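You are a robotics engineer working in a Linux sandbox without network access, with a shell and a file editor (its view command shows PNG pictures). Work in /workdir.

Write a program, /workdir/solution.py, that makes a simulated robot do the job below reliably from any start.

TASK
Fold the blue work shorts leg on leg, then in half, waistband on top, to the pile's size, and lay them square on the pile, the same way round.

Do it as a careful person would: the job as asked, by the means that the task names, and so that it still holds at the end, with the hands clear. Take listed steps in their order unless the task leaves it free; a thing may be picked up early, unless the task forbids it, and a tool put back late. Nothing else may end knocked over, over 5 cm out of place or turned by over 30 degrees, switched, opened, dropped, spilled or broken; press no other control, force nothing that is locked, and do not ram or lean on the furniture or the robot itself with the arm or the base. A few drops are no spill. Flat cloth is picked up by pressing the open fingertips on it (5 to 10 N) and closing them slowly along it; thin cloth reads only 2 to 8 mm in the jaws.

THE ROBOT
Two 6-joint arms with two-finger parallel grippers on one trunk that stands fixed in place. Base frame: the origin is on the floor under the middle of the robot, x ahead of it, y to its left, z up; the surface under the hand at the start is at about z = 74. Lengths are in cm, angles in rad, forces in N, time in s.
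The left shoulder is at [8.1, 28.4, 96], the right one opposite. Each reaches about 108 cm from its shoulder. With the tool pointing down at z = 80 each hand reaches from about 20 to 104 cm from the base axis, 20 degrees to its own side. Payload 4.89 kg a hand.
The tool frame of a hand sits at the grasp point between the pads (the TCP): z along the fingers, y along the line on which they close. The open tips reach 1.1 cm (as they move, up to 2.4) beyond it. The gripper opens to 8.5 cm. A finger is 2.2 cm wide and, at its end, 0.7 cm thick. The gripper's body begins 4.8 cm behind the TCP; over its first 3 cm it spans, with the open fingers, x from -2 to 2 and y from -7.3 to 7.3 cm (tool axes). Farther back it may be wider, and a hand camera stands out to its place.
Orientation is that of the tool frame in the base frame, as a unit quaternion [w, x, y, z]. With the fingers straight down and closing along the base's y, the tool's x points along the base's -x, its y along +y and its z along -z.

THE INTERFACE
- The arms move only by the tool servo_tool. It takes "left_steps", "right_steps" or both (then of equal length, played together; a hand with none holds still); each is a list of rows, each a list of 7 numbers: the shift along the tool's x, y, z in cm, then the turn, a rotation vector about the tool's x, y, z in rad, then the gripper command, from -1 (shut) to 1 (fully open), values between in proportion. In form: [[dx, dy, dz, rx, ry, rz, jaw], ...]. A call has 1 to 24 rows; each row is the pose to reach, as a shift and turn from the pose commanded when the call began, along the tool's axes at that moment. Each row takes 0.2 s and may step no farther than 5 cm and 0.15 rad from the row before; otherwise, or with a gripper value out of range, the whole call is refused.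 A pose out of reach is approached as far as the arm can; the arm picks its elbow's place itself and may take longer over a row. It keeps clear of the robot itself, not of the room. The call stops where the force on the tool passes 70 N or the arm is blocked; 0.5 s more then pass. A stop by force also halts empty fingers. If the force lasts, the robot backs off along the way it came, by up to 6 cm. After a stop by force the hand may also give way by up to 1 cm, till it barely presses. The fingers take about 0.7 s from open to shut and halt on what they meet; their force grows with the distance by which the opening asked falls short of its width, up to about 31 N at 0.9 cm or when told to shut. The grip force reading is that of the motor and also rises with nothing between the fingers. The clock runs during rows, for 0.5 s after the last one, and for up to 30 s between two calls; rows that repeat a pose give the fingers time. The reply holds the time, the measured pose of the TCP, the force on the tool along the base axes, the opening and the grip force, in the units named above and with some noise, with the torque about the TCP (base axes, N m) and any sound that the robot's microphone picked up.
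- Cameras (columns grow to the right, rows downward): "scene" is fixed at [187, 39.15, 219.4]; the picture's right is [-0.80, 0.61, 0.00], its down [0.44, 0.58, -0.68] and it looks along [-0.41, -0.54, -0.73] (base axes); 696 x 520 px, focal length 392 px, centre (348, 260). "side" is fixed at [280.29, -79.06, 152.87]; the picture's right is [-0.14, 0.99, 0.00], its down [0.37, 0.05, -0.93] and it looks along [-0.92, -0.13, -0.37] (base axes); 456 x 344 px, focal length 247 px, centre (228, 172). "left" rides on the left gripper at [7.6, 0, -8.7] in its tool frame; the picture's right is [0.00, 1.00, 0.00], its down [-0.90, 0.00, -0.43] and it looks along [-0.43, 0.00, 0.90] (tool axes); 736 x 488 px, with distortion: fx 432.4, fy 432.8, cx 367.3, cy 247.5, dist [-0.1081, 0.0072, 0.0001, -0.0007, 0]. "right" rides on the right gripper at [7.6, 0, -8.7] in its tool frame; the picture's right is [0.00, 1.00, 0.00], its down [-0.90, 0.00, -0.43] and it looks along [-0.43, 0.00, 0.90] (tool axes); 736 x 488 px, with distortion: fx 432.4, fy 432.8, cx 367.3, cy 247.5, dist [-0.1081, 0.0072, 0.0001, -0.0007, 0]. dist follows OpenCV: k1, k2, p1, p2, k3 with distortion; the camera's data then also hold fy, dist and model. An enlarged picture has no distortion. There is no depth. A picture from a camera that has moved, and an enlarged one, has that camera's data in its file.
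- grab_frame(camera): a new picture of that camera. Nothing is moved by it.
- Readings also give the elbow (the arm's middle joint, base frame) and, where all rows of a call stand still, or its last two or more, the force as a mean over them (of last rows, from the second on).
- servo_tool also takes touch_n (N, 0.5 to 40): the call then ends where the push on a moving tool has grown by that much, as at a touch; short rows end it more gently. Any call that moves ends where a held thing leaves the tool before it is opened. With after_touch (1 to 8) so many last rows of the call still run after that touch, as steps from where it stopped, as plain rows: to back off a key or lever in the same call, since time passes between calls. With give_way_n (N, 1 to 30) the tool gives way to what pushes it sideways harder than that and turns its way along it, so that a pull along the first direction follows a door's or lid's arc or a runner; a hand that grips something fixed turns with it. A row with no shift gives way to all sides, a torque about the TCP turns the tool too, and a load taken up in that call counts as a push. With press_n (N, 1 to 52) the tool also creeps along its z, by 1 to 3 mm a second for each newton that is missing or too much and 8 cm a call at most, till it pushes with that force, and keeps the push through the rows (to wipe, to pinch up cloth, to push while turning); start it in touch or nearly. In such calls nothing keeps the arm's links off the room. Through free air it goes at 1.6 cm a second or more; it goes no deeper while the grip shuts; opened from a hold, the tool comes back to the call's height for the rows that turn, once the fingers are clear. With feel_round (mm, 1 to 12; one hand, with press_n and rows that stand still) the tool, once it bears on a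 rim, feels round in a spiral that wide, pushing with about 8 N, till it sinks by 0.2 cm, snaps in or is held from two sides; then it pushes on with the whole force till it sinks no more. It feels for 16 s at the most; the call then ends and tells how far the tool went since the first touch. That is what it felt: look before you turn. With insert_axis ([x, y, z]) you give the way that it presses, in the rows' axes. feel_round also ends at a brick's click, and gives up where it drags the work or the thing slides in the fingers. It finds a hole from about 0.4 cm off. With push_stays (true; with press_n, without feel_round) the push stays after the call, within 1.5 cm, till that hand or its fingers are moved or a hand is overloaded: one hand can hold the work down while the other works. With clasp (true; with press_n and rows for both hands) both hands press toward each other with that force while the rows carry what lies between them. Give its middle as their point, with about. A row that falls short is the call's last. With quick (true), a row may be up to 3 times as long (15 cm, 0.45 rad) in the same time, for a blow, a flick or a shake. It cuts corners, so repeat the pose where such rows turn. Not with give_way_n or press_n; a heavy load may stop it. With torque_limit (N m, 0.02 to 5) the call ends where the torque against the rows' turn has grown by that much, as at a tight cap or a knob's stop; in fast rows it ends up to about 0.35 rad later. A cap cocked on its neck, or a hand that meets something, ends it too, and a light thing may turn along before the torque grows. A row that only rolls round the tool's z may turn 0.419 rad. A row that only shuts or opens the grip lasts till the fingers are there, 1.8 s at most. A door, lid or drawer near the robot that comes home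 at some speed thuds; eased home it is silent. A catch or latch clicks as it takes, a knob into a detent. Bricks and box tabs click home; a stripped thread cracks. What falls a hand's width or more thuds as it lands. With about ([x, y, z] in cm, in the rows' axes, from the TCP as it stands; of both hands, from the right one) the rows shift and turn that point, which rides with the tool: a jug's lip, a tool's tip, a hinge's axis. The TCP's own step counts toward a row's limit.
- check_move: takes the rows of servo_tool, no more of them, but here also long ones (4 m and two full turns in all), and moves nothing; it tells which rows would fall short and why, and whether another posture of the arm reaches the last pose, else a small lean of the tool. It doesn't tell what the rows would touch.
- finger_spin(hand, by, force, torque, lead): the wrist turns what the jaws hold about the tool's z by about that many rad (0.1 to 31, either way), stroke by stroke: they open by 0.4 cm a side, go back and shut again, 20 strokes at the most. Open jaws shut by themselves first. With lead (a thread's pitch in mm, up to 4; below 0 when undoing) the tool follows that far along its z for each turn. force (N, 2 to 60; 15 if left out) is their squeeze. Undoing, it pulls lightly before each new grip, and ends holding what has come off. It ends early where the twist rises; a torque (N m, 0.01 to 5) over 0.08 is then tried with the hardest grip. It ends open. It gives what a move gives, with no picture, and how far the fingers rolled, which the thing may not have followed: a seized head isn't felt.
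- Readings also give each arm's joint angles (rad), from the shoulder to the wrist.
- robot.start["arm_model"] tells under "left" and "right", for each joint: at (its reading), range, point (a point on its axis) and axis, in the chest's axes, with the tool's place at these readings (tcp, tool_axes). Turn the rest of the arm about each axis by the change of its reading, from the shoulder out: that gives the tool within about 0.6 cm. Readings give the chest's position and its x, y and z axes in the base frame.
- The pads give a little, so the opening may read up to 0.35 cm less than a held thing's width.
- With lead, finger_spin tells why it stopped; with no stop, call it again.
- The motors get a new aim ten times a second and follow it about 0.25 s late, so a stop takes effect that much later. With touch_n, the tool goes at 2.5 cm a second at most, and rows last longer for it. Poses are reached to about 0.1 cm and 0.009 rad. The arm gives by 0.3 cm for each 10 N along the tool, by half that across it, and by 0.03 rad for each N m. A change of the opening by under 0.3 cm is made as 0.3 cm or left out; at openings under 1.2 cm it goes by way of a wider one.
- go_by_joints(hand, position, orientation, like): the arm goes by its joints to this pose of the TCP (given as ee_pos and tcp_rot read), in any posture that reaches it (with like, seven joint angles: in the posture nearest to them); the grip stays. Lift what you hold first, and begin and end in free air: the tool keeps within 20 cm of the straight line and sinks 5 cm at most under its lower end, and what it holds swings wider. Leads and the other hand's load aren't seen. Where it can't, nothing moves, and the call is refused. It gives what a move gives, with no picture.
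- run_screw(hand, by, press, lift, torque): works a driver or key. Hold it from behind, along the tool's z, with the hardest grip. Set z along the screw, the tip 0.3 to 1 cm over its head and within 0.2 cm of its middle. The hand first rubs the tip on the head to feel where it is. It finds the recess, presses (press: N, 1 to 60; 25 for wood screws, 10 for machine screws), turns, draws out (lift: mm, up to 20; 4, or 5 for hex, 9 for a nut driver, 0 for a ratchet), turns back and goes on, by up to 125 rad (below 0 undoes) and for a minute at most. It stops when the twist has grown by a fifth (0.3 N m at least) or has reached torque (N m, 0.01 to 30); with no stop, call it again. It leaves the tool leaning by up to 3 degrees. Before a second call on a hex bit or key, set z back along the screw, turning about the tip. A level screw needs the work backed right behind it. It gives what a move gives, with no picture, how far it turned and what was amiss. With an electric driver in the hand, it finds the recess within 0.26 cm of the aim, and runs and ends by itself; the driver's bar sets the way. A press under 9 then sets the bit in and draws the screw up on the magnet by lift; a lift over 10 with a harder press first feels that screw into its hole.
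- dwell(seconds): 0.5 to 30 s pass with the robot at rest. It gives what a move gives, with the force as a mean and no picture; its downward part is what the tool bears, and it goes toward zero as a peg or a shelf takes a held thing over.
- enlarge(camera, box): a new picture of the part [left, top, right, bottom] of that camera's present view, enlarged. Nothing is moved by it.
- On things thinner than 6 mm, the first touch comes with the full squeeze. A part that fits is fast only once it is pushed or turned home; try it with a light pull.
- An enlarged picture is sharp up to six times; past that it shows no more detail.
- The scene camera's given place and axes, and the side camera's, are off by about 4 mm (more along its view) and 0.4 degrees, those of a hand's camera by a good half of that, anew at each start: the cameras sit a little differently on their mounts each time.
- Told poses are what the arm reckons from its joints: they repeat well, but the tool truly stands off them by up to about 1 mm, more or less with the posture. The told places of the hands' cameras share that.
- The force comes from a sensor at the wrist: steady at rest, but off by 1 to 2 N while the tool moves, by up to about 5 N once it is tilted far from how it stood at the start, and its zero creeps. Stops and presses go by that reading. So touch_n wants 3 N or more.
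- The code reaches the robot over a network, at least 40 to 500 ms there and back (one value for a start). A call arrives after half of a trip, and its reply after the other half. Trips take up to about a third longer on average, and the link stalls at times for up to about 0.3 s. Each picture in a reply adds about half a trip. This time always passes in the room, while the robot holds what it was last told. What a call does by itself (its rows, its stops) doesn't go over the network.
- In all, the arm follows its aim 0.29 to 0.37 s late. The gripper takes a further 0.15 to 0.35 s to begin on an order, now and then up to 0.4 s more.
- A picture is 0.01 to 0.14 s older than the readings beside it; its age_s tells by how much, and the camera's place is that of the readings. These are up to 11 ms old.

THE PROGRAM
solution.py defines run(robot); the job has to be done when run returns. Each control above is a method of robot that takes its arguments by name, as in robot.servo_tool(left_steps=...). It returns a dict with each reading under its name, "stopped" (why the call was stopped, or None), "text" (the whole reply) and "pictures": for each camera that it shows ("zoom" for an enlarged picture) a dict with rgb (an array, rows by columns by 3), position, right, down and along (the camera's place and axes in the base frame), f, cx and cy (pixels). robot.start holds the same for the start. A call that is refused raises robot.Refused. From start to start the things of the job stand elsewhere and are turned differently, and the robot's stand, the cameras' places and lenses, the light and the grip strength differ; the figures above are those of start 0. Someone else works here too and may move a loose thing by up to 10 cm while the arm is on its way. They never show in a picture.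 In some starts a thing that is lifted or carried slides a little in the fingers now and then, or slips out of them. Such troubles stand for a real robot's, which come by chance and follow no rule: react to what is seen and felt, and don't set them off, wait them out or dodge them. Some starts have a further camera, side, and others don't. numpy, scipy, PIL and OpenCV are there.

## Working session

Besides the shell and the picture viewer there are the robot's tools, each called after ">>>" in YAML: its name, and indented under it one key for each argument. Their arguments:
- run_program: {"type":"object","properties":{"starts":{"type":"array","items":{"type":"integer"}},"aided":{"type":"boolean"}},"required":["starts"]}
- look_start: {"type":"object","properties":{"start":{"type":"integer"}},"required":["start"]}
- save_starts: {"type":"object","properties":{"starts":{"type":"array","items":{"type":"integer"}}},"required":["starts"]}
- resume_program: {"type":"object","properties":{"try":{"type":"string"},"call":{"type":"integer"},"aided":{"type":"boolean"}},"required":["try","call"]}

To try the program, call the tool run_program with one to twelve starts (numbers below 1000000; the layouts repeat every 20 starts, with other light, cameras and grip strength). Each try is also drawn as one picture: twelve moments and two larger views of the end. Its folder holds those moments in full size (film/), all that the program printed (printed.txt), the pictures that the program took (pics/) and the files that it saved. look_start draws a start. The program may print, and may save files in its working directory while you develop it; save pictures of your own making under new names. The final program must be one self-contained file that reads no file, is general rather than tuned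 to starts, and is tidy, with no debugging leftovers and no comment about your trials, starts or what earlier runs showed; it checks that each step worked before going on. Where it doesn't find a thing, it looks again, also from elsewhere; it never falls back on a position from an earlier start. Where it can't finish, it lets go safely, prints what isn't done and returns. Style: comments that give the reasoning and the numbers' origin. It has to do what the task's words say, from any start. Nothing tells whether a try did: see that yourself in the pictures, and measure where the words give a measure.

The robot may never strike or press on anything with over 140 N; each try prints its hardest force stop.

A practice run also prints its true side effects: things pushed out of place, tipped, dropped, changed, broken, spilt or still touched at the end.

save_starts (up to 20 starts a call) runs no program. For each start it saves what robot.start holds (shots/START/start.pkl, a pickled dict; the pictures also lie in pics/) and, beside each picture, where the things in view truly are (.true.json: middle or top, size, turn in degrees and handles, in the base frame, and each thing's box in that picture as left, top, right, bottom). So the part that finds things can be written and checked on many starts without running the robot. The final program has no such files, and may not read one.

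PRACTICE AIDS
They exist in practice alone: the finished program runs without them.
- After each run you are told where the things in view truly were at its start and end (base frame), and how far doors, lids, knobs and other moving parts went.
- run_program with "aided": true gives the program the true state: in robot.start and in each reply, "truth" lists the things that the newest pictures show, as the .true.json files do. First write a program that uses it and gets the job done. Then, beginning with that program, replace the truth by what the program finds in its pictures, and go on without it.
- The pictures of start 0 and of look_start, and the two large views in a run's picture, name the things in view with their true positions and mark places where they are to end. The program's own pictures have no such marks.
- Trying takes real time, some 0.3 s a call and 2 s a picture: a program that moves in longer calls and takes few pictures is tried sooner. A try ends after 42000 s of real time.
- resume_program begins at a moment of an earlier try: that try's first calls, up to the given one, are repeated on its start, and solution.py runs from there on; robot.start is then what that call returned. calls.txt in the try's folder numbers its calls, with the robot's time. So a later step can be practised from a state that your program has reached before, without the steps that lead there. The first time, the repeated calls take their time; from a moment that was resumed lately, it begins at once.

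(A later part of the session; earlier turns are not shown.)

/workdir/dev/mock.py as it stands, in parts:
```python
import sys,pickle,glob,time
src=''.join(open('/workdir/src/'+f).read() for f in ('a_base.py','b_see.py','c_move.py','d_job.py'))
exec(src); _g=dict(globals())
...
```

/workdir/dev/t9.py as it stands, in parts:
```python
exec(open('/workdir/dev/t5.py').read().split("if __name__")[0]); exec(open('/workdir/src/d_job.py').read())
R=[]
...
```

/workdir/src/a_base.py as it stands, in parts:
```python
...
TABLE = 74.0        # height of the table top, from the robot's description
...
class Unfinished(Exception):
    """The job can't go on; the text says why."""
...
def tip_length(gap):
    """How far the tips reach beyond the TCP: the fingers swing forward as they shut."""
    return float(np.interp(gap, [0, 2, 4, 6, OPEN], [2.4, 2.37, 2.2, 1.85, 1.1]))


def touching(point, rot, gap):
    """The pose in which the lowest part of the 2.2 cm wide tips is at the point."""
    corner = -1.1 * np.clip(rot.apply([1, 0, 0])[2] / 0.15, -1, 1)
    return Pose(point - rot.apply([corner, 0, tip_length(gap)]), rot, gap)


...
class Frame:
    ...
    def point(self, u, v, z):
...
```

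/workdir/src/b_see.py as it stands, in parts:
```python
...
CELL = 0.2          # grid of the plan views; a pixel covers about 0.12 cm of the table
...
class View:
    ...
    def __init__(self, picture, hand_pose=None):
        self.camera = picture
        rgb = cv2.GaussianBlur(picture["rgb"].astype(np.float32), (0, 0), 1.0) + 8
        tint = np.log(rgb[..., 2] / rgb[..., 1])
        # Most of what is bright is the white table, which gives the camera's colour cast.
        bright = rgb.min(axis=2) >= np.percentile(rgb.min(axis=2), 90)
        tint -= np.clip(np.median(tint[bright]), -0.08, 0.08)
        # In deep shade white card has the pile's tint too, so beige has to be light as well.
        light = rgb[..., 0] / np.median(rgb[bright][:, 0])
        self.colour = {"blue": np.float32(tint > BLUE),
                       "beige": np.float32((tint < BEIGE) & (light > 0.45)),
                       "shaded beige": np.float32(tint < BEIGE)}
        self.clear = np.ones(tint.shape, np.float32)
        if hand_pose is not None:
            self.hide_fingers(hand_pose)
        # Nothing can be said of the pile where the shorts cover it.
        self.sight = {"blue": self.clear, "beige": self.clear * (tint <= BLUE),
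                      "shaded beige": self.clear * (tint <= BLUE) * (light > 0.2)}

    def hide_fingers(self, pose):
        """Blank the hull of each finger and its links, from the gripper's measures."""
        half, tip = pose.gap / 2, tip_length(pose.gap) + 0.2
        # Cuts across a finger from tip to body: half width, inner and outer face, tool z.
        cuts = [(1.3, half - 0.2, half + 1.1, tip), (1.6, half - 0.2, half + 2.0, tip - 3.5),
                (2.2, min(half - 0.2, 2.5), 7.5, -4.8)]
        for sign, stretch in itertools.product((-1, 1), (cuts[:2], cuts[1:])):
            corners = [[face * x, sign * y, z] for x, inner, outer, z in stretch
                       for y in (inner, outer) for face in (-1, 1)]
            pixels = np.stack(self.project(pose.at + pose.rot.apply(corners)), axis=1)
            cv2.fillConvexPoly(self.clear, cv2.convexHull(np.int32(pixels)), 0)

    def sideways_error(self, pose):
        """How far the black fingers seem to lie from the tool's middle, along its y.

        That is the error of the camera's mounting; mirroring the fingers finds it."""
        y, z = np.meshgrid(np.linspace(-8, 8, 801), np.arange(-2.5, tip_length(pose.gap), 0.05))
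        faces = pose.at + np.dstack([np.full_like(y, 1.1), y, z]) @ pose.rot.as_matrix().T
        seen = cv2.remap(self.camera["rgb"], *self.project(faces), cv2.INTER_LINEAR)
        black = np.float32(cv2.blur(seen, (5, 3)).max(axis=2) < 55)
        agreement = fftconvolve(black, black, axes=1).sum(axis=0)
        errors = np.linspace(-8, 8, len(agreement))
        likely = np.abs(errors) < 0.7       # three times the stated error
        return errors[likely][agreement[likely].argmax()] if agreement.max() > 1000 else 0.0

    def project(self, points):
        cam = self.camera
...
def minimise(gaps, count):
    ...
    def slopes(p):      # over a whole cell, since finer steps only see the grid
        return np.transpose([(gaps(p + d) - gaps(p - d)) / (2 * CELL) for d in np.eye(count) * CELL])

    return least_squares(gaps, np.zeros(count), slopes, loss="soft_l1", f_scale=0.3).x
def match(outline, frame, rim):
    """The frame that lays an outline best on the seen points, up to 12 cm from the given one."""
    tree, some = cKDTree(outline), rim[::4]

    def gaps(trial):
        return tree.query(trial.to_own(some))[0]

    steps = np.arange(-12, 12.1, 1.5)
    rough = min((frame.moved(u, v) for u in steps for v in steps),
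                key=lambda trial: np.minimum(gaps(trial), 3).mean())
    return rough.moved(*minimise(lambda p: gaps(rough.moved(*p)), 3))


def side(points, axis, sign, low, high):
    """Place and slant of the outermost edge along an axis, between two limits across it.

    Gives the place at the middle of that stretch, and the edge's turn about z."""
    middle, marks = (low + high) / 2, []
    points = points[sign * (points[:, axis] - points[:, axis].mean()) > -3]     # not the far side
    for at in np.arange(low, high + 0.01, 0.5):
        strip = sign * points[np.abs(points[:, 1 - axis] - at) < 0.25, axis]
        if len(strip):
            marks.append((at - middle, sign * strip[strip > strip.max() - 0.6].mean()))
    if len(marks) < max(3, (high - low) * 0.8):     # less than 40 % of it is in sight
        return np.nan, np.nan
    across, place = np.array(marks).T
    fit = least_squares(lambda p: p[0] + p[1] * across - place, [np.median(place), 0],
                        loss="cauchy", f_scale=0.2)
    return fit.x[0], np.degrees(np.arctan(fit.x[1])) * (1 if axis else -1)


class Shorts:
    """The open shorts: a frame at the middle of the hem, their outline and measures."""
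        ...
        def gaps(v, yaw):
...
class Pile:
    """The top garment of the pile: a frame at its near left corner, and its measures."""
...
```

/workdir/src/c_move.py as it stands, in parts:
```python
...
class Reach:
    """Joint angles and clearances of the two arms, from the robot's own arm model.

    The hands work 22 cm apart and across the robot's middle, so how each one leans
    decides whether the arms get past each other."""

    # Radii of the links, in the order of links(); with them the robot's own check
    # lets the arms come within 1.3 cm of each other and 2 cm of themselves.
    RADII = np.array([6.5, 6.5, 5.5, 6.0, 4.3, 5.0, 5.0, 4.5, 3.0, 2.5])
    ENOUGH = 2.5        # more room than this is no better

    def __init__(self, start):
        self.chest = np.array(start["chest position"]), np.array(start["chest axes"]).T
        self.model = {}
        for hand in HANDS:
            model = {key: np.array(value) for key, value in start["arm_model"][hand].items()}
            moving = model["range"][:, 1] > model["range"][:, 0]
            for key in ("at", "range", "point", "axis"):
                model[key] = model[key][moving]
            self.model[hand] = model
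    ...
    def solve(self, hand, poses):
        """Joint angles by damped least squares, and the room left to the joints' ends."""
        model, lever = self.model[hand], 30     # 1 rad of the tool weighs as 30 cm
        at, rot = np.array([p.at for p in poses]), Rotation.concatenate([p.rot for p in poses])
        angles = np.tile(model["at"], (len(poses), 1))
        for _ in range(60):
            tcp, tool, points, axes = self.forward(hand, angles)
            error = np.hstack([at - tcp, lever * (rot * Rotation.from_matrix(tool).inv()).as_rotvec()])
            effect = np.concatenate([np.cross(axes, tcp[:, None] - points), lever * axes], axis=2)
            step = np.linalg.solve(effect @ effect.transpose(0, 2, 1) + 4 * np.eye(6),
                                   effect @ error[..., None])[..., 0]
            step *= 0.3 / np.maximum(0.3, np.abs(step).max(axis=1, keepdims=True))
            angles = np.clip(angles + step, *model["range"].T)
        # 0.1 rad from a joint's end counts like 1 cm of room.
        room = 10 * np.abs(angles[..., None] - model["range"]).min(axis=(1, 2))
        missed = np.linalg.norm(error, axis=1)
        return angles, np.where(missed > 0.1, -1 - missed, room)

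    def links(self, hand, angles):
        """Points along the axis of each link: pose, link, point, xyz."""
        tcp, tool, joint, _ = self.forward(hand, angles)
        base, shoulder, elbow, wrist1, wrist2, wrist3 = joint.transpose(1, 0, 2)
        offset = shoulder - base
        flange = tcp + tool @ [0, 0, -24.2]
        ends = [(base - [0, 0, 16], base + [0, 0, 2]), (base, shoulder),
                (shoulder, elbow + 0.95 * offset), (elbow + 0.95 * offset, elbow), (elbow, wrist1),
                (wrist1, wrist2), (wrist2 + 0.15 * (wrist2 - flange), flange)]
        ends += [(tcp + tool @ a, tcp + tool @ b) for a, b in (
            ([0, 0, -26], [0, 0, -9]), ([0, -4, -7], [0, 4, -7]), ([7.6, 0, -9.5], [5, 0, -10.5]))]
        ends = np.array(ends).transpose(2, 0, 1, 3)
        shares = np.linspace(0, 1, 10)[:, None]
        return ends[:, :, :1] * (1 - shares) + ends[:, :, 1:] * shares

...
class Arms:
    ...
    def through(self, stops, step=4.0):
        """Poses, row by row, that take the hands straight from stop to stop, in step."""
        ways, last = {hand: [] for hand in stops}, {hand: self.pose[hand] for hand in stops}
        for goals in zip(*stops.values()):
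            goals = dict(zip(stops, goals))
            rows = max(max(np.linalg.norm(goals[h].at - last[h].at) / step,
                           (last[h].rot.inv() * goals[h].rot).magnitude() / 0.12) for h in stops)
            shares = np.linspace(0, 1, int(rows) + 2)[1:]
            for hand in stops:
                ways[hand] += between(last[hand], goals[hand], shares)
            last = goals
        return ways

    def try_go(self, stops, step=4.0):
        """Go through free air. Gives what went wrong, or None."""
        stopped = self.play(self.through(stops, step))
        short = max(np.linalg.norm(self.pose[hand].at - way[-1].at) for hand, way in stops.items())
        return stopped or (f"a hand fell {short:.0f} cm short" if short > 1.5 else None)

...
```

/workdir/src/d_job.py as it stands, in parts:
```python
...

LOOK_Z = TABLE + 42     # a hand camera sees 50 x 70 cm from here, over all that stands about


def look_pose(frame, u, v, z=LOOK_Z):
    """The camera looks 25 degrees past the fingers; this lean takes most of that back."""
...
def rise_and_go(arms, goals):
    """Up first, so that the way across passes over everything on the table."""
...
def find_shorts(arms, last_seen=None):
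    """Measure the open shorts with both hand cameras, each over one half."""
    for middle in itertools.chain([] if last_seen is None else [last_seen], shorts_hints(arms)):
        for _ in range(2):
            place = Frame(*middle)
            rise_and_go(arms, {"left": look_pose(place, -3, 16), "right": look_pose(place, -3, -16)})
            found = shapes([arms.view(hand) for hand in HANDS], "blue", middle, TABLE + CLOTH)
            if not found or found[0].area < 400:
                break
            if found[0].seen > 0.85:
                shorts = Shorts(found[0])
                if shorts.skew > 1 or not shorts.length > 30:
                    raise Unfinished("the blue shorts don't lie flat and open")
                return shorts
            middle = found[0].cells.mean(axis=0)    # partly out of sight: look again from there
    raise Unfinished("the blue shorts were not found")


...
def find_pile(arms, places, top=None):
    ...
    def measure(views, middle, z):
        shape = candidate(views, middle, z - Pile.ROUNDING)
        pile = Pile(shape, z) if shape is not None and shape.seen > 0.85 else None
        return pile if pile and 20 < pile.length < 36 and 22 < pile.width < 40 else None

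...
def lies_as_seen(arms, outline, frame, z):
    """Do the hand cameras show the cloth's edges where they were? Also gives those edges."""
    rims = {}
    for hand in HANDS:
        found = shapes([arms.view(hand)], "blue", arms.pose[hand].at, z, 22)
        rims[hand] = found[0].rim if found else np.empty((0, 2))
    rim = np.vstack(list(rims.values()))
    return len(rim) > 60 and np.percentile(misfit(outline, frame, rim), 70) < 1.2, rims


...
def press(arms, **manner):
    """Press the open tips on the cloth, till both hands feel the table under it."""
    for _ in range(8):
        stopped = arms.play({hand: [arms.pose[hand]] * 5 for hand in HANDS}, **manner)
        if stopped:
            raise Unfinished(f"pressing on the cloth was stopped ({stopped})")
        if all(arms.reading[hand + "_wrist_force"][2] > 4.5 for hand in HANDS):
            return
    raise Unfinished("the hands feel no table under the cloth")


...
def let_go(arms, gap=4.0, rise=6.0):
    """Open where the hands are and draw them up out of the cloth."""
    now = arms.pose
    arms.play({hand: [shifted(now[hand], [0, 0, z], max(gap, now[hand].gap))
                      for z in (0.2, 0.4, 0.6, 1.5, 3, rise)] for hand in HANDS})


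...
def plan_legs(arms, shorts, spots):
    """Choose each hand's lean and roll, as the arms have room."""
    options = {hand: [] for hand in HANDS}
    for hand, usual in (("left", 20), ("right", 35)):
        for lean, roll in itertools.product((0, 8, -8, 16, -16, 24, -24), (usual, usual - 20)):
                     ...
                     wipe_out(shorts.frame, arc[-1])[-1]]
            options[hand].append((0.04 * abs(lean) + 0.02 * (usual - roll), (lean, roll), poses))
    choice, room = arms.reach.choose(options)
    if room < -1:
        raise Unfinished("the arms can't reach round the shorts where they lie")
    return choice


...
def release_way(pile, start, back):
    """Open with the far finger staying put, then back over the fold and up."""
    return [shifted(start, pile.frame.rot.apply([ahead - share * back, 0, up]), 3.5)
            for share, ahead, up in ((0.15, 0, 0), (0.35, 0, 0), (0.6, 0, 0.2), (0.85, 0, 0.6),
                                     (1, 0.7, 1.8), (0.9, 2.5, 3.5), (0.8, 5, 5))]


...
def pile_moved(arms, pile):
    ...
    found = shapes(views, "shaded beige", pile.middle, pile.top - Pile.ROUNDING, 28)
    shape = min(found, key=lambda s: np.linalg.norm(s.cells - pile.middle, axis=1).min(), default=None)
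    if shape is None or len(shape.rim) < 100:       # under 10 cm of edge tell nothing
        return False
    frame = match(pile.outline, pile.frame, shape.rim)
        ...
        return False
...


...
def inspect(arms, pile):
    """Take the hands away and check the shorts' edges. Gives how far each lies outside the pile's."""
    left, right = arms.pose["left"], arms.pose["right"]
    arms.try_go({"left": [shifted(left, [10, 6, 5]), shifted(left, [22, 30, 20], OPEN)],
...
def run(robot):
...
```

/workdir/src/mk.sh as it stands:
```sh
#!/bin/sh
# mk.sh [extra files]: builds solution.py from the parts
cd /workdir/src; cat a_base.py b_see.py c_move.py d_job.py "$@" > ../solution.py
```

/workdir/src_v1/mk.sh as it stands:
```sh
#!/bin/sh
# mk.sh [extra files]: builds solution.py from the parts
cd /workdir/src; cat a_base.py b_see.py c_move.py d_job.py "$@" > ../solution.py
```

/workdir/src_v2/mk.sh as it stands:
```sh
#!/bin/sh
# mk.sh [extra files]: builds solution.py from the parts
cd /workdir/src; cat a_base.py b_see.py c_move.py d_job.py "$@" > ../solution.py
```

```bash
cd /workdir; python3 - <<'E'
def sub(path, old, new):
    s=open(path).read(); assert s.count(old)==1,(path,s.count(old),old); open(path,'w').write(s.replace(old,new))
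A,B,C,D=('src/'+f for f in ('a_base.py','b_see.py','c_move.py','d_job.py'))
sub(A,'''    """How far the tips reach beyond the TCP: the fingers swing forward as they shut."""
''','''    """How far the tips reach beyond the TCP: the fingers swing forward as they shut.

    The two ends are from the gripper's description; between them the tips go on an arc."""
''')
sub(A,'''    """The pose in which the lowest part of the 2.2 cm wide tips is at the point."""
''','''    """The pose in which the lowest part of the 2.2 cm wide tips is at the point.

    That is the tip's middle when upright, and its corner from a lean of 0.15 rad on."""
''')
sub(B,'''        rgb = cv2.GaussianBlur(picture["rgb"].astype(np.float32), (0, 0), 1.0) + 8
''','''        # Blurred against the grain, and lifted so that nearly black pixels have no tint.
        rgb = cv2.GaussianBlur(picture["rgb"].astype(np.float32), (0, 0), 1.0) + 8
''')
sub(B,'''        """Blank the hull of each finger and its links, from the gripper's measures."""
''','''        """Blank the hull of each finger and its links: the gripper's measures and 2 mm more."""
''')
sub(B,'''        likely = np.abs(errors) < 0.7       # three times the stated error
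        return errors[likely][agreement[likely].argmax()] if agreement.max() > 1000 else 0.0
''','''        likely = np.abs(errors) < 0.7       # three times the stated error
        in_sight = agreement.max() > 1000   # samples, which make 1 square cm of finger
        return errors[likely][agreement[likely].argmax()] if in_sight else 0.0
''')
sub(B,'''        return np.transpose([(gaps(p + d) - gaps(p - d)) / (2 * CELL) for d in np.eye(count) * CELL])
''','''        return np.transpose([gaps(p + d) - gaps(p - d) for d in np.eye(count) * CELL]) / (2 * CELL)
''')
sub(B,'''    """The frame that lays an outline best on the seen points, up to 12 cm from the given one."""
''','''    """The frame that lays an outline best on the seen points.

    It is sought up to 12 cm from the given one, since a thing may be moved by 10."""
''')
sub(B,'''        if len(strip):
            marks''','''        if len(strip):      # an outline is up to three cells thick
            marks''')
sub(C,'''            error = np.hstack([at - tcp, lever * (rot * Rotation.from_matrix(tool).inv()).as_rotvec()])
''','''            twist = (rot * Rotation.from_matrix(tool).inv()).as_rotvec()
            error = np.hstack([at - tcp, lever * twist])
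''')
sub(C,'''        flange = tcp + tool @ [0, 0, -24.2]
''','''        flange = tcp + tool @ [0, 0, -24.2]
        # Pedestal, shoulder, upper arm, elbow, forearm and the two wrist links.
''')
sub(C,'''        ends += [(tcp + tool @ a''','''        # The gripper's body, its knuckles and the hand camera, in the tool's axes.
        ends += [(tcp + tool @ a''')
sub(C,'''        """Poses, row by row, that take the hands straight from stop to stop, in step."""
''','''        """Poses, row by row, that take the hands straight from stop to stop, in step.

        Rows of 4 cm and 0.12 rad keep a fifth under what the robot accepts."""
''')
sub(C,'''        """Go through free air. Gives what went wrong, or None."""
''','''        """Go through free air, to within 1.5 cm. Gives what went wrong, or None."""
''')
sub(D,'''            if not found or found[0].area < 400:
''','''            if not found or found[0].area < 400:    # less than half a leg
''')
sub(D,'''            if found[0].seen > 0.85:
                shorts = Shorts(found[0])
''','''            if found[0].seen > WELL_SEEN:
                shorts = Shorts(found[0])
                # Open shorts are their own mirror image, and longer than any folded pair.
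''')
sub(D,'''LOOK_Z = TABLE + 42     # a hand camera sees 50 x 70 cm from here, over all that stands about
''','''LOOK_Z = TABLE + 42     # a hand camera sees 50 x 70 cm from here, over all that stands about
WELL_SEEN = 0.85        # share of an outline that has to be in sight; a finger hides a tenth
''')
sub(D,'''        pile = Pile(shape, z) if shape is not None and shape.seen > 0.85 else None
''','''        pile = Pile(shape, z) if shape is not None and shape.seen > WELL_SEEN else None
        # Sizes that such shorts can have when folded twice.
''')
sub(D,'''        if found[0].seen > 0.85:
            if packet.error > 2.5:
''','''        if found[0].seen > WELL_SEEN:
            if packet.error > 2.5:      # the task's tolerance for an edge
''')
sub(D,'''    """Do the hand cameras show the cloth's edges where they were? Also gives those edges."""
''','''    """Do the hand cameras show the cloth's edges where they were? Also gives those edges.

    Of at least 6 cm of edge, most has to fit within 1.2 cm, twice the error of two views."""
''')
sub(D,'''    """Press the open tips on the cloth, till both hands feel the table under it."""
''','''    """Press the open tips on the cloth, till both hands feel the table under it.

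    The task asks for 5 to 10 N; the wrist sensor may read a little less."""
''')
sub(D,'''            options[hand].append((0.04 * abs(lean) + 0.02 * (usual - roll), (lean, roll), poses))
''','''            # Upright fingers pinch best, so each degree of lean has to gain 0.4 mm of room.
            options[hand].append((0.04 * abs(lean) + 0.02 * (usual - roll), (lean, roll), poses))
''')
sub(D,'''    if room < -1:
        raise Unfinished("the arms can't reach round''','''    if room < -Reach.ERROR:
        raise Unfinished("the arms can't reach round''')
sub(D,'''    if room < -1:
        raise Unfinished("the arms can't reach the pile''','''    if room < -Reach.ERROR:
        raise Unfinished("the arms can't reach the pile''')
sub(C,'''    ENOUGH = 2.5        # more room than this is no better
''','''    ENOUGH = 2.5        # more room than this is no better
    ERROR = 1.0         # the arm model is good to 0.6 cm, and the links aren't quite round
''')
sub(D,'''    shape = min(found, key=lambda s: np.linalg.norm(s.cells - pile.middle, axis=1).min(), default=None)
''','''    shape = min(found, key=lambda s: np.linalg.norm(s.cells - pile.middle, axis=1).min(),
                default=None)
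''')
sub(D,'''    """Take the hands away and check the shorts' edges. Gives how far each lies outside the pile's."""
''','''    """Take the hands away and check the shorts' edges against the pile's. Gives the figures."""
''')
sub(D,'''    """Open where the hands are and draw them up out of the cloth."""
''','''    """Open where the hands are, which takes three rows, and draw them up out of the cloth."""
''')
sub(D,'''    """Open with the far finger staying put, then back over the fold and up."""
''','''    """Open with the far finger staying put, then back over the fold and up.

    Going back by up to 4 cm, as the arm has room, strokes the gathered cloth flat."""
''')
E
src/mk.sh; awk 'length>100{print FILENAME": "FNR": "length}' solution.py; (python3 dev/mock.py 0 12 > /tmp/m1 2>&1 &  python3 dev/mock.py 16 19 > /tmp/m2 2>&1; wait); cat /tmp/m1 /tmp/m2 | cut -c1-260; python3 - <<'E'
# the minimise edit must not change any measurement
import subprocess
print(subprocess.run('cd /workdir; python3 dev/t9.py 011_start72 2>/dev/null | head -2',shell=True,capture_output=True,text=True).stdout)
E
md5sum solution.py; cp solution.py final_v1.py
```

```text
solution.py: 533: 101
0 t90 [(((0, 20), (-8, 35)), 1.3, 0), (((40, 10, 4), (40, 25, 4)), 2.5, 0), ((0, 0), 2.5, 0)] {'fold_legs:x': 0.2} []
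12 t91 [(((0, 20), (16, 35)), 2.2, 0), (((40, -20, 0), (40, 25, 4)), 0.8, 1), ((15, 0), 0.6, 0)] {'pat_corners:x': 0.6} []
16 t91 [(((0, 20), (16, 35)), 2.2, 0), (((40, -20, 0), (40, 25, 4)), 0.8, 1), ((21, 33), 2.5, 0)] {} []
19 t90 [(((0, 20), (16, 35)), 2.2, 0), (((40, -20, 0), (40, 25, 4)), 0.6, 1), ((15, 0), 0.4, 0)] {'fold_onto_pile:x': 0.6, 'pat_corners:l': 0.6, 'pat_corners:x': 0.4} []
72 [  0.29  47.85   0.61  48.41   0.86    nan   0.48    nan -13.5   13.78
  15.5    0.34]

16c31f2767bf264629ba4c1da1f9919e  solution.py
```

```bash
cd /workdir; sed -n 533p solution.py; python3 - <<'E'
def sub(path, old, new):
    s=open(path).read(); assert s.count(old)==1,(path,s.count(old),old); open(path,'w').write(s.replace(old,new))
sub('src/d_job.py','''            rise_and_go(arms, {"left": look_pose(place, -3, 16), "right": look_pose(place, -3, -16)})
''','''            rise_and_go(arms, {"left": look_pose(place, -3, 16),
                               "right": look_pose(place, -3, -16)})
''')
E
src/mk.sh; python3 -c "import runpy;print(runpy.run_path('solution.py')['run'])"; awk 'length>100' solution.py; md5sum solution.py; cp solution.py final_v1.py
```

```text
            rise_and_go(arms, {"left": look_pose(place, -3, 16), "right": look_pose(place, -3, -16)})
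<function run at 0x7fededac23e0>
1d2164bb365596a6276b0fb4c5c7ae3e  solution.py
```

>>> run_program:
  starts: [100,101,102,103,104,105,106,107,108,109]

```text
start 100: the program ran to its end; ended at 60 s after 31 calls; force stops 0; side effects: none; picture: runs/016_start100/film.png
truly, at the start (base frame, cm): blue work shorts middle [54.1, 15.9, 74.3], its own corners (two of the hem, then the upper outer ends) [[30.6, 47.8, 74.6], [30.1, -15.6, 74.6], [78.1, -4.1, 74.7], [78.3, 35.2, 75.1]], the middle of its top edge [78.3, 15.7, 74.2], 100% lying open; spares box right side middle [89.9, -22.8, 74.1], turned to 0.0 degrees (shut 90.0, open 0.0); spares box right front ear middle [89.9, -11.1, 74.1], turned to -0.0 degrees (shut 90.0, open 0.0); spares box leaflet middle [73.9, -50.0, 87.3], turned 90.0 degrees; folded beige shorts middle [46.8, -44.9, 76.4], turned -91.0 degrees; folded black shorts middle [45.9, -44.9, 74.8], turned -94.0 degrees; spares box right back ear middle [90.0, -34.4, 74.1], turned to 0.0 degrees (shut 90.0, open 0.0); spares box middle [101.0, -22.8, 74.1], turned 180.0 degrees
truly, at the end (base frame, cm): blue work shorts middle [54.2, 1.4, 74.5], its own corners (two of the hem, then the upper outer ends) [[31.3, -16.3, 76.0], [30.2, -15.7, 74.2], [78.2, -4.0, 74.3], [77.5, -4.3, 75.5]], the middle of its top edge [78.2, 14.7, 75.8], 52% lying open
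truly, parts that move: spares box right side turns from 90 (shut) to 0 (open) degrees: 0 at the start, 0 to 0 on the way, 0 at the end; spares box right front ear turns from 90 (shut) to 0 (open) degrees: -0 at the start, -0 to -0 on the way, -0 at the end; spares box right back ear turns from 90 (shut) to 0 (open) degrees: 0 at the start, 0 to 0 on the way, 0 at the end; spares box inner wall turns from 90 (shut) to 0 (open) degrees: 0 at the start, 0 to 0 on the way, 0 at the end; spares box wall top turns from 90 (shut) to 0 (open) degrees: -0 at the start, -0 to -0 on the way, -0 at the end; spares box front wall turns from 90 (shut) to 0 (open) degrees: -0 at the start, -0 to -0 on the way, -0 at the end; spares box back wall turns from 90 (shut) to 0 (open) degrees: -0 at the start, -0 to -0 on the way, -0 at the end; spares box left front ear turns from 90 (shut) to 0 (open) degrees: -0 at the start, -0 to -0 on the way, -0 at the end
Not done: folding leg on leg, folding in half, laying square on the pile. Reason: the legs don't lie true on each other.

start 101: the program ran to its end; ended at 110 s after 57 calls; force stops 0; side effects: none; picture: runs/016_start101/film.png
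truly, at the start (base frame, cm): blue work shorts middle [48.8, 0.0, 74.3], its own corners (two of the hem, then the upper outer ends) [[25.0, 31.7, 74.7], [25.0, -31.7, 74.7], [73.0, -19.8, 74.7], [72.9, 19.5, 75.1]], the middle of its top edge [73.0, 0.0, 74.2], 100% lying open; orange packet middle [94.5, 2.5, 75.2], turned -176.0 degrees; folded beige shorts middle [38.6, -53.0, 76.4], turned -89.0 degrees; folded black shorts middle [37.8, -53.2, 74.8], turned -91.0 degrees
truly, at the end (base frame, cm): blue work shorts middle [37.5, -51.5, 78.1], its own corners (two of the hem, then the upper outer ends) [[45.4, -68.6, 76.7], [47.9, -67.8, 77.3], [52.3, -56.4, 77.4], [50.9, -57.4, 79.7]], the middle of its top edge [51.0, -38.4, 79.9], 31% lying open; folded beige shorts middle [38.6, -53.0, 76.4], turned -89.0 degrees
truly, parts that move: spares box right front ear turns from 90 (shut) to 0 (open) degrees: -0 at the start, -0 to -0 on the way, -0 at the end; spares box right side turns from 90 (shut) to 0 (open) degrees: 0 at the start, 0 to 0 on the way, 0 at the end; spares box right back ear turns from 90 (shut) to 0 (open) degrees: 0 at the start, 0 to 0 on the way, 0 at the end; spares box front wall turns from 90 (shut) to 0 (open) degrees: -0 at the start, -0 to -0 on the way, -0 at the end; spares box wall top turns from 90 (shut) to 0 (open) degrees: -0 at the start, -0 to -0 on the way, -0 at the end; spares box inner wall turns from 90 (shut) to 0 (open) degrees: 0 at the start, 0 to 0 on the way, 0 at the end; spares box back wall turns from 90 (shut) to 0 (open) degrees: -0 at the start, -0 to -0 on the way, -0 at the end; spares box right lid wing turns from 90 (shut) to 0 (open) degrees: 0 at the start, 0 to 0 on the way, 0 at the end
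Done: the shorts lie folded on the pile (edges, cm outward: near +0.7, far -0.0, left -0.3, right +0.3).

start 102: the program ran to its end; ended at 106 s after 56 calls; force stops 0; side effects: none; picture: runs/016_start102/film.png
truly, at the start (base frame, cm): blue work shorts middle [48.8, 0.0, 74.3], its own corners (two of the hem, then the upper outer ends) [[25.0, 31.7, 74.7], [25.0, -31.7, 74.7], [73.0, -19.8, 74.7], [72.9, 19.5, 75.1]], the middle of its top edge [73.0, 0.0, 74.2], 100% lying open; spares box right front ear middle [84.9, -21.1, 74.1], turned to -0.0 degrees (shut 90.0, open 0.0); spares box right side middle [84.9, -32.8, 74.1], turned to 0.0 degrees (shut 90.0, open 0.0); spares box right back ear middle [85.0, -44.4, 74.1], turned to 0.0 degrees (shut 90.0, open 0.0); spares box front wall middle [96.0, -21.3, 74.1], turned to -0.0 degrees (shut 90.0, open 0.0); spares box wall top middle [96.0, -18.5, 74.1], turned to -0.0 degrees (shut 90.0, open 0.0); spares box inner wall middle [96.0, -15.8, 74.1], turned to 0.0 degrees (shut 90.0, open 0.0); spares box middle [96.0, -32.8, 74.1], turned 180.0 degrees; blue packet middle [96.0, -5.5, 75.1], turned 176.0 degrees; spares box leaflet middle [68.9, -60.0, 87.3], turned 90.0 degrees; folded beige shorts middle [42.0, -51.9, 76.4], turned -90.0 degrees; folded black shorts middle [41.2, -52.0, 74.8], turned -93.0 degrees; orange packet middle [94.5, 2.5, 75.2], turned -176.0 degrees
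truly, at the end (base frame, cm): blue work shorts middle [41.1, -50.6, 78.1], its own corners (two of the hem, then the upper outer ends) [[48.2, -67.4, 77.4], [50.3, -67.7, 78.0], [55.8, -55.7, 77.4], [55.0, -56.7, 79.8]], the middle of its top edge [55.5, -37.5, 79.4], 31% lying open; folded beige shorts middle [42.0, -51.9, 76.4], turned -90.0 degrees
truly, parts that move: spares box right front ear turns from 90 (shut) to 0 (open) degrees: -0 at the start, -0 to -0 on the way, -0 at the end; spares box right side turns from 90 (shut) to 0 (open) degrees: 0 at the start, 0 to 0 on the way, 0 at the end; spares box right back ear turns from 90 (shut) to 0 (open) degrees: 0 at the start, 0 to 0 on the way, 0 at the end; spares box front wall turns from 90 (shut) to 0 (open) degrees: -0 at the start, -0 to -0 on the way, -0 at the end; spares box wall top turns from 90 (shut) to 0 (open) degrees: -0 at the start, -0 to -0 on the way, -0 at the end; spares box inner wall turns from 90 (shut) to 0 (open) degrees: 0 at the start, 0 to 0 on the way, 0 at the end; spares box back wall turns from 90 (shut) to 0 (open) degrees: -0 at the start, -0 to -0 on the way, -0 at the end; spares box right lid wing turns from 90 (shut) to 0 (open) degrees: 0 at the start, 0 to 0 on the way, 0 at the end
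Done: the shorts lie folded on the pile (edges, cm outward: near +0.3, far +0.4, left -0.6, right +0.8).

start 103: the program ran to its end; ended at 115 s after 55 calls; force stops 0; side effects: none; picture: runs/016_start103/film.png
truly, at the start (base frame, cm): blue work shorts middle [53.8, 5.0, 74.3], its own corners (two of the hem, then the upper outer ends) [[30.0, 36.7, 74.7], [30.0, -26.7, 74.7], [78.0, -14.8, 74.7], [77.9, 24.5, 75.1]], the middle of its top edge [78.0, 5.0, 74.2], 100% lying open; spares box right front ear middle [90.0, -16.1, 74.1], turned to -0.0 degrees (shut 90.0, open 0.0); spares box right side middle [89.9, -27.8, 74.1], turned to 0.0 degrees (shut 90.0, open 0.0); folded beige shorts middle [46.4, -49.1, 76.4], turned -81.0 degrees; folded black shorts middle [45.8, -48.7, 74.8], turned -84.0 degrees; spares box right back ear middle [90.0, -39.3, 74.1], turned to 0.0 degrees (shut 90.0, open 0.0)
truly, at the end (base frame, cm): blue work shorts middle [45.5, -47.3, 78.1], its own corners (two of the hem, then the upper outer ends) [[56.4, -62.7, 75.1], [58.2, -60.7, 74.6], [59.0, -49.9, 77.4], [59.3, -51.1, 79.0]], the middle of its top edge [55.8, -31.9, 78.7], 30% lying open; folded beige shorts middle [46.4, -49.1, 76.4], turned -81.0 degrees
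truly, parts that move: spares box right front ear turns from 90 (shut) to 0 (open) degrees: -0 at the start, -0 to -0 on the way, -0 at the end; spares box right side turns from 90 (shut) to 0 (open) degrees: 0 at the start, 0 to 0 on the way, 0 at the end; spares box right back ear turns from 90 (shut) to 0 (open) degrees: 0 at the start, 0 to 0 on the way, 0 at the end; spares box front wall turns from 90 (shut) to 0 (open) degrees: -0 at the start, -0 to -0 on the way, -0 at the end; spares box wall top turns from 90 (shut) to 0 (open) degrees: -0 at the start, -0 to -0 on the way, -0 at the end; spares box inner wall turns from 90 (shut) to 0 (open) degrees: 0 at the start, 0 to 0 on the way, 0 at the end; spares box back wall turns from 90 (shut) to 0 (open) degrees: -0 at the start, -0 to -0 on the way, -0 at the end; spares box right lid wing turns from 90 (shut) to 0 (open) degrees: 0 at the start, 0 to 0 on the way, 0 at the end
Done: the shorts lie folded on the pile (edges, cm outward: near -0.3, far -0.9, left +0.2, right +0.1).

start 104: the program ran to its end; ended at 108 s after 57 calls; force stops 0; side effects: none; picture: runs/016_start104/film.png
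truly, at the start (base frame, cm): blue work shorts middle [53.8, 5.0, 74.3], its own corners (two of the hem, then the upper outer ends) [[30.0, 36.7, 74.7], [30.0, -26.7, 74.7], [78.0, -14.8, 74.7], [77.9, 24.5, 75.1]], the middle of its top edge [78.0, 5.0, 74.2], 100% lying open; folded beige shorts middle [46.1, -50.9, 76.4], turned -92.0 degrees; folded black shorts middle [45.3, -50.7, 74.8], turned -94.0 degrees
truly, at the end (base frame, cm): blue work shorts middle [45.2, -48.9, 78.1], its own corners (two of the hem, then the upper outer ends) [[52.3, -66.6, 76.3], [55.1, -64.8, 76.5], [59.7, -53.3, 77.4], [58.8, -55.8, 78.3]], the middle of its top edge [59.5, -36.2, 79.3], 31% lying open; folded beige shorts middle [46.1, -50.9, 76.4], turned -92.0 degrees; spares box leaflet middle [73.9, -55.0, 87.3], turned 90.0 degrees
truly, parts that move: spares box right front ear turns from 90 (shut) to 0 (open) degrees: -0 at the start, -0 to -0 on the way, -0 at the end; spares box right side turns from 90 (shut) to 0 (open) degrees: 0 at the start, 0 to 0 on the way, 0 at the end; spares box right back ear turns from 90 (shut) to 0 (open) degrees: 0 at the start, 0 to 0 on the way, 0 at the end; spares box front wall turns from 90 (shut) to 0 (open) degrees: -0 at the start, -0 to -0 on the way, -0 at the end; spares box wall top turns from 90 (shut) to 0 (open) degrees: -0 at the start, -0 to -0 on the way, -0 at the end; spares box inner wall turns from 90 (shut) to 0 (open) degrees: 0 at the start, 0 to 0 on the way, 0 at the end; spares box back wall turns from 90 (shut) to 0 (open) degrees: -0 at the start, -0 to -0 on the way, -0 at the end; spares box right lid wing turns from 90 (shut) to 0 (open) degrees: 0 at the start, 0 to 0 on the way, 0 at the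 end
Done: the shorts lie folded on the pile (edges, cm outward: near +0.2, far +0.1, left +0.4, right +0.2).

start 105: the program ran to its end; ended at 106 s after 56 calls; force stops 0; side effects: none; picture: runs/016_start105/film.png
truly, at the start (base frame, cm): blue work shorts middle [61.5, 3.9, 74.3], its own corners (two of the hem, then the upper outer ends) [[37.8, 35.7, 74.7], [37.7, -27.7, 74.6], [85.6, -15.9, 74.7], [85.6, 23.3, 75.1]], the middle of its top edge [85.7, 3.9, 74.2], 100% lying open; spares box leaflet middle [79.0, -60.0, 87.3], turned 90.0 degrees; folded beige shorts middle [50.8, -57.6, 76.4], turned -85.0 degrees; folded black shorts middle [50.1, -57.4, 74.8], turned -87.0 degrees; spares box right side middle [94.9, -32.8, 74.1], turned to 0.0 degrees (shut 90.0, open 0.0); spares box right back ear middle [95.0, -44.3, 74.1], turned to 0.0 degrees (shut 90.0, open 0.0); spares box right front ear middle [95.0, -21.0, 74.1], turned to -0.0 degrees (shut 90.0, open 0.0)
truly, at the end (base frame, cm): blue work shorts middle [49.1, -55.7, 78.1], its own corners (two of the hem, then the upper outer ends) [[58.6, -72.5, 77.4], [60.8, -70.9, 77.3], [64.1, -58.1, 77.5], [63.8, -60.3, 78.9]], the middle of its top edge [61.7, -41.0, 79.3], 31% lying open; folded beige shorts middle [50.8, -57.6, 76.4], turned -85.0 degrees
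truly, parts that move: spares box right side turns from 90 (shut) to 0 (open) degrees: 0 at the start, 0 to 0 on the way, 0 at the end; spares box right back ear turns from 90 (shut) to 0 (open) degrees: 0 at the start, 0 to 0 on the way, 0 at the end; spares box right front ear turns from 90 (shut) to 0 (open) degrees: -0 at the start, -0 to -0 on the way, -0 at the end; spares box inner wall turns from 90 (shut) to 0 (open) degrees: 0 at the start, 0 to 0 on the way, 0 at the end; spares box wall top turns from 90 (shut) to 0 (open) degrees: -0 at the start, -0 to -0 on the way, -0 at the end; spares box front wall turns from 90 (shut) to 0 (open) degrees: -0 at the start, -0 to -0 on the way, -0 at the end; spares box back wall turns from 90 (shut) to 0 (open) degrees: -0 at the start, -0 to -0 on the way, -0 at the end; spares box left front ear turns from 90 (shut) to 0 (open) degrees: -0 at the start, -0 to -0 on the way, -0 at the end
Done: the shorts lie folded on the pile (edges, cm outward: near +0.6, far -0.6, left +0.7, right +0.4).

start 106: the program ran to its end; ended at 113 s after 55 calls; force stops 0; side effects: none; picture: runs/016_start106/film.png
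truly, at the start (base frame, cm): blue work shorts middle [51.8, 16.7, 74.3], its own corners (two of the hem, then the upper outer ends) [[26.0, 46.8, 74.6], [30.1, -16.5, 74.6], [77.2, -1.5, 74.7], [74.6, 37.7, 75.1]], the middle of its top edge [75.9, 18.3, 74.2], 100% lying open; spares box right front ear middle [84.9, -11.1, 74.1], turned to -0.0 degrees (shut 90.0, open 0.0)
truly, at the end (base frame, cm): blue work shorts middle [39.4, -44.7, 78.1], its own corners (two of the hem, then the upper outer ends) [[48.5, -61.1, 76.2], [50.8, -60.4, 76.8], [54.2, -47.9, 77.4], [53.4, -49.5, 78.8]], the middle of its top edge [51.6, -30.2, 79.4], 31% lying open; folded beige shorts middle [40.5, -46.1, 76.4], turned -83.0 degrees
truly, parts that move: spares box right front ear turns from 90 (shut) to 0 (open) degrees: -0 at the start, -0 to -0 on the way, -0 at the end; spares box right side turns from 90 (shut) to 0 (open) degrees: 0 at the start, 0 to 0 on the way, 0 at the end; spares box inner wall turns from 90 (shut) to 0 (open) degrees: 0 at the start, 0 to 0 on the way, 0 at the end; spares box front wall turns from 90 (shut) to 0 (open) degrees: -0 at the start, -0 to -0 on the way, -0 at the end; spares box right back ear turns from 90 (shut) to 0 (open) degrees: 0 at the start, 0 to 0 on the way, 0 at the end; spares box left front ear turns from 90 (shut) to 0 (open) degrees: -0 at the start, -0 to -0 on the way, -0 at the end; spares box back wall turns from 90 (shut) to 0 (open) degrees: -0 at the start, -0 to -0 on the way, -0 at the end; spares box left side turns from 90 (shut) to 0 (open) degrees: 0 at the start, 0 to 0 on the way, 0 at the end
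Done: the shorts lie folded on the pile (edges, cm outward: near +0.5, far +0.1, left -0.3, right +0.8).

start 107: the program ran to its end; ended at 119 s after 55 calls; force stops 0; side effects: none; picture: runs/016_start107/film.png
truly, at the start (base frame, cm): blue work shorts middle [53.8, 5.0, 74.3], its own corners (two of the hem, then the upper outer ends) [[30.0, 36.7, 74.7], [30.0, -26.7, 74.7], [78.0, -14.8, 74.7], [77.9, 24.5, 75.1]], the middle of its top edge [78.0, 5.0, 74.2], 100% lying open; spares box right side middle [89.9, -27.8, 74.1], turned to 0.0 degrees (shut 90.0, open 0.0); spares box right front ear middle [89.9, -16.1, 74.1], turned to -0.0 degrees (shut 90.0, open 0.0); spares box leaflet middle [73.9, -55.0, 87.3], turned 90.0 degrees; folded beige shorts middle [46.8, -45.7, 76.4], turned -91.0 degrees; spares box right back ear middle [90.0, -39.4, 74.1], turned to 0.0 degrees (shut 90.0, open 0.0); folded black shorts middle [46.0, -45.8, 74.8], turned -93.0 degrees
truly, at the end (base frame, cm): blue work shorts middle [46.4, -44.1, 78.1], its own corners (two of the hem, then the upper outer ends) [[53.3, -61.7, 76.7], [55.3, -60.8, 76.6], [60.9, -49.2, 77.3], [59.9, -50.4, 79.5]], the middle of its top edge [60.6, -31.4, 79.7], 31% lying open; folded beige shorts middle [46.8, -45.7, 76.4], turned -91.0 degrees
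truly, parts that move: spares box right side turns from 90 (shut) to 0 (open) degrees: 0 at the start, 0 to 0 on the way, 0 at the end; spares box right front ear turns from 90 (shut) to 0 (open) degrees: -0 at the start, -0 to -0 on the way, -0 at the end; spares box right back ear turns from 90 (shut) to 0 (open) degrees: 0 at the start, 0 to 0 on the way, 0 at the end; spares box front wall turns from 90 (shut) to 0 (open) degrees: -0 at the start, -0 to -0 on the way, -0 at the end; spares box wall top turns from 90 (shut) to 0 (open) degrees: -0 at the start, -0 to -0 on the way, -0 at the end; spares box inner wall turns from 90 (shut) to 0 (open) degrees: 0 at the start, 0 to 0 on the way, 0 at the end; spares box back wall turns from 90 (shut) to 0 (open) degrees: -0 at the start, -0 to -0 on the way, -0 at the end; spares box right lid wing turns from 90 (shut) to 0 (open) degrees: 0 at the start, 0 to 0 on the way, 0 at the end
Done: the shorts lie folded on the pile (edges, cm outward: near -0.1, far +0.5, left -0.4, right +0.4).

start 108: the program ran to its end; ended at 106 s after 55 calls; force stops 0; side effects: none; picture: runs/016_start108/film.png
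truly, at the start (base frame, cm): blue work shorts middle [48.8, 0.0, 74.3], its own corners (two of the hem, then the upper outer ends) [[25.0, 31.7, 74.7], [25.0, -31.7, 74.7], [73.0, -19.8, 74.7], [72.9, 19.5, 75.1]], the middle of its top edge [73.0, 0.0, 74.2], 100% lying open; spares box leaflet middle [69.0, -60.0, 87.3], turned 90.0 degrees; spares box right side middle [84.9, -32.8, 74.1], turned to 0.0 degrees (shut 90.0, open 0.0); spares box right back ear middle [85.0, -44.3, 74.1], turned to 0.0 degrees (shut 90.0, open 0.0); spares box right front ear middle [85.0, -21.1, 74.1], turned to -0.0 degrees (shut 90.0, open 0.0); spares box right lid wing middle [86.0, -55.7, 74.1], turned to 0.0 degrees (shut 90.0, open 0.0); spares box middle [96.0, -32.8, 74.1], turned -180.0 degrees; spares box back wall middle [96.0, -44.4, 74.1], turned to -0.0 degrees (shut 90.0, open 0.0); spares box front wall middle [96.0, -21.2, 74.1], turned to -0.0 degrees (shut 90.0, open 0.0); spares box lid middle [96.0, -55.4, 74.1], turned to 0.0 degrees (shut 90.0, open 0.0); spares box wall top middle [96.0, -18.5, 74.1], turned to -0.0 degrees (shut 90.0, open 0.0); folded beige shorts middle [41.3, -53.7, 76.4], turned -88.0 degrees; folded black shorts middle [40.5, -53.8, 74.8], turned -91.0 degrees; spares box inner wall middle [96.0, -15.8, 74.1], turned to 0.0 degrees (shut 90.0, open 0.0)
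truly, at the end (base frame, cm): blue work shorts middle [40.3, -51.6, 78.1], its own corners (two of the hem, then the upper outer ends) [[48.5, -68.7, 76.8], [51.0, -67.4, 77.0], [55.2, -55.4, 77.5], [54.6, -57.2, 78.9]], the middle of its top edge [54.1, -37.8, 79.1], 31% lying open; folded beige shorts middle [41.3, -53.7, 76.4], turned -88.0 degrees
truly, parts that move: spares box right side turns from 90 (shut) to 0 (open) degrees: 0 at the start, 0 to 0 on the way, 0 at the end; spares box right back ear turns from 90 (shut) to 0 (open) degrees: 0 at the start, 0 to 0 on the way, 0 at the end; spares box right front ear turns from 90 (shut) to 0 (open) degrees: -0 at the start, -0 to -0 on the way, -0 at the end; spares box right lid wing turns from 90 (shut) to 0 (open) degrees: 0 at the start, 0 to 0 on the way, 0 at the end; spares box back wall turns from 90 (shut) to 0 (open) degrees: -0 at the start, -0 to -0 on the way, -0 at the end; spares box front wall turns from 90 (shut) to 0 (open) degrees: -0 at the start, -0 to -0 on the way, -0 at the end; spares box lid turns from 90 (shut) to 0 (open) degrees: 0 at the start, 0 to 0 on the way, 0 at the end; spares box wall top turns from 90 (shut) to 0 (open) degrees: -0 at the start, -0 to -0 on the way, -0 at the end
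Done: the shorts lie folded on the pile (edges, cm outward: near -0.1, far +0.1, left +0.3, right -0.2).

start 109: the program ran to its end; ended at 121 s after 57 calls; force stops 0; side effects: none; picture: runs/016_start109/film.png
truly, at the start (base frame, cm): blue work shorts middle [49.2, 5.9, 74.3], its own corners (two of the hem, then the upper outer ends) [[22.8, 35.5, 74.6], [28.2, -27.7, 74.6], [75.0, -11.8, 74.7], [71.6, 27.3, 75.0]], the middle of its top edge [73.3, 8.0, 74.2], 100% lying open; folded beige shorts middle [41.8, -53.8, 76.4], turned -92.0 degrees; folded black shorts middle [41.0, -53.6, 74.8], turned -95.0 degrees; spares box leaflet middle [68.9, -60.0, 87.3], turned 90.0 degrees; spares box right front ear middle [84.9, -21.1, 74.1], turned to -0.0 degrees (shut 90.0, open 0.0); spares box right side middle [84.9, -32.8, 74.1], turned to 0.0 degrees (shut 90.0, open 0.0)
truly, at the end (base frame, cm): blue work shorts middle [44.7, -44.6, 77.8], its own corners (two of the hem, then the upper outer ends) [[50.2, -68.4, 75.9], [39.3, -37.1, 74.2], [51.5, -32.8, 74.1], [54.2, -58.8, 78.4]], the middle of its top edge [55.2, -42.1, 80.8], 37% lying open
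truly, parts that move: spares box right front ear turns from 90 (shut) to 0 (open) degrees: -0 at the start, -0 to -0 on the way, -0 at the end; spares box right side turns from 90 (shut) to 0 (open) degrees: 0 at the start, 0 to 0 on the way, 0 at the end; spares box right back ear turns from 90 (shut) to 0 (open) degrees: 0 at the start, 0 to 0 on the way, 0 at the end; spares box inner wall turns from 90 (shut) to 0 (open) degrees: 0 at the start, 0 to 0 on the way, 0 at the end; spares box wall top turns from 90 (shut) to 0 (open) degrees: -0 at the start, -0 to -0 on the way, -0 at the end; spares box front wall turns from 90 (shut) to 0 (open) degrees: -0 at the start, -0 to -0 on the way, -0 at the end; spares box left front ear turns from 90 (shut) to 0 (open) degrees: -0 at the start, -0 to -0 on the way, -0 at the end; spares box back wall turns from 90 (shut) to 0 (open) degrees: -0 at the start, -0 to -0 on the way, -0 at the end
Not done: laying square on the pile. Reason: their edges lie off the pile's (cm outward: near -0.8, far +3.1, left +10.5, right -0.3).
```

```bash
cd /workdir; python3 dev/fin.py 016; cat runs/016_start109/calls.txt | cut -c1-200 | tail -32; ls runs/016_start109/pics runs/016_start100/pics | grep png | tr '\n' ' '
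```

```text
016_start101 out near 0.5 far -0.5 left -0.7 right -0.2 size 27.8 x 30.9
016_start102 out near 0.5 far -0.5 left -1.1 right 0.6 size 27.8 x 31.2
016_start103 out near -1.0 far -0.9 left -0.4 right -0.6 size 25.9 x 30.7
016_start104 out near -0.1 far -0.3 left 0.2 right -0.6 size 27.4 x 31.3
016_start105 out near 0.4 far -1.1 left 0.0 right -0.3 size 27.1 x 31.4
016_start106 out near 0.1 far 0.0 left -0.7 right -0.3 size 28.0 x 30.7
016_start107 out near -0.4 far -0.1 left -0.6 right -0.7 size 27.3 x 30.4
016_start108 out near -0.4 far -0.0 left -0.1 right -0.9 size 27.4 x 30.7
016_start109 out near -1.2 far 3.0 left 5.6 right -1.1 size 29.6 x 36.3
26 46.6 s servo_tool
27 52.4 s servo_tool
28 55.3 s servo_tool
29 59.5 s servo_tool
30 59.8 s grab_frame
31 64.2 s servo_tool
32 64.5 s grab_frame
33 66.4 s servo_tool
34 66.6 s grab_frame
35 68.8 s servo_tool
36 69.1 s grab_frame
37 73.9 s servo_tool
38 74.2 s grab_frame
39 74.6 s grab_frame
40 77.0 s servo_tool
41 78.9 s servo_tool
42 80.8 s servo_tool
43 84.8 s servo_tool
44 87.9 s servo_tool
45 93.1 s servo_tool
46 93.3 s grab_frame
47 93.8 s grab_frame
48 97.0 s servo_tool
49 102.2 s servo_tool
50 104.5 s servo_tool
51 106.5 s servo_tool
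52 109.5 s servo_tool
53 111.2 s servo_tool
54 114.6 s servo_tool
55 118.7 s servo_tool
56 119.0 s grab_frame
57 121.3 s servo_tool
000_left.png 000_right.png 000_scene.png 000_side.png 001_scene.png 003_left.png 004_right.png 007_right.png 009_right.png 011_right.png 020_left.png 021_right.png 025_left.png 026_right.png 029_left.png 030_right.png 038_right.png 000_left.png 000_right.png 000_scene.png 000_side.png 001_scene.png 003_left.png 004_right.png 007_right.png 009_right.png 011_right.png 020_left.png 021_right.png 025_left.png 026_right.png 030_left.png 031_right.png 038_right.png 040_right.png 043_right.png 045_right.png 048_left.png 049_right.png 059_left.png 060_right.png 072_right.png 
```

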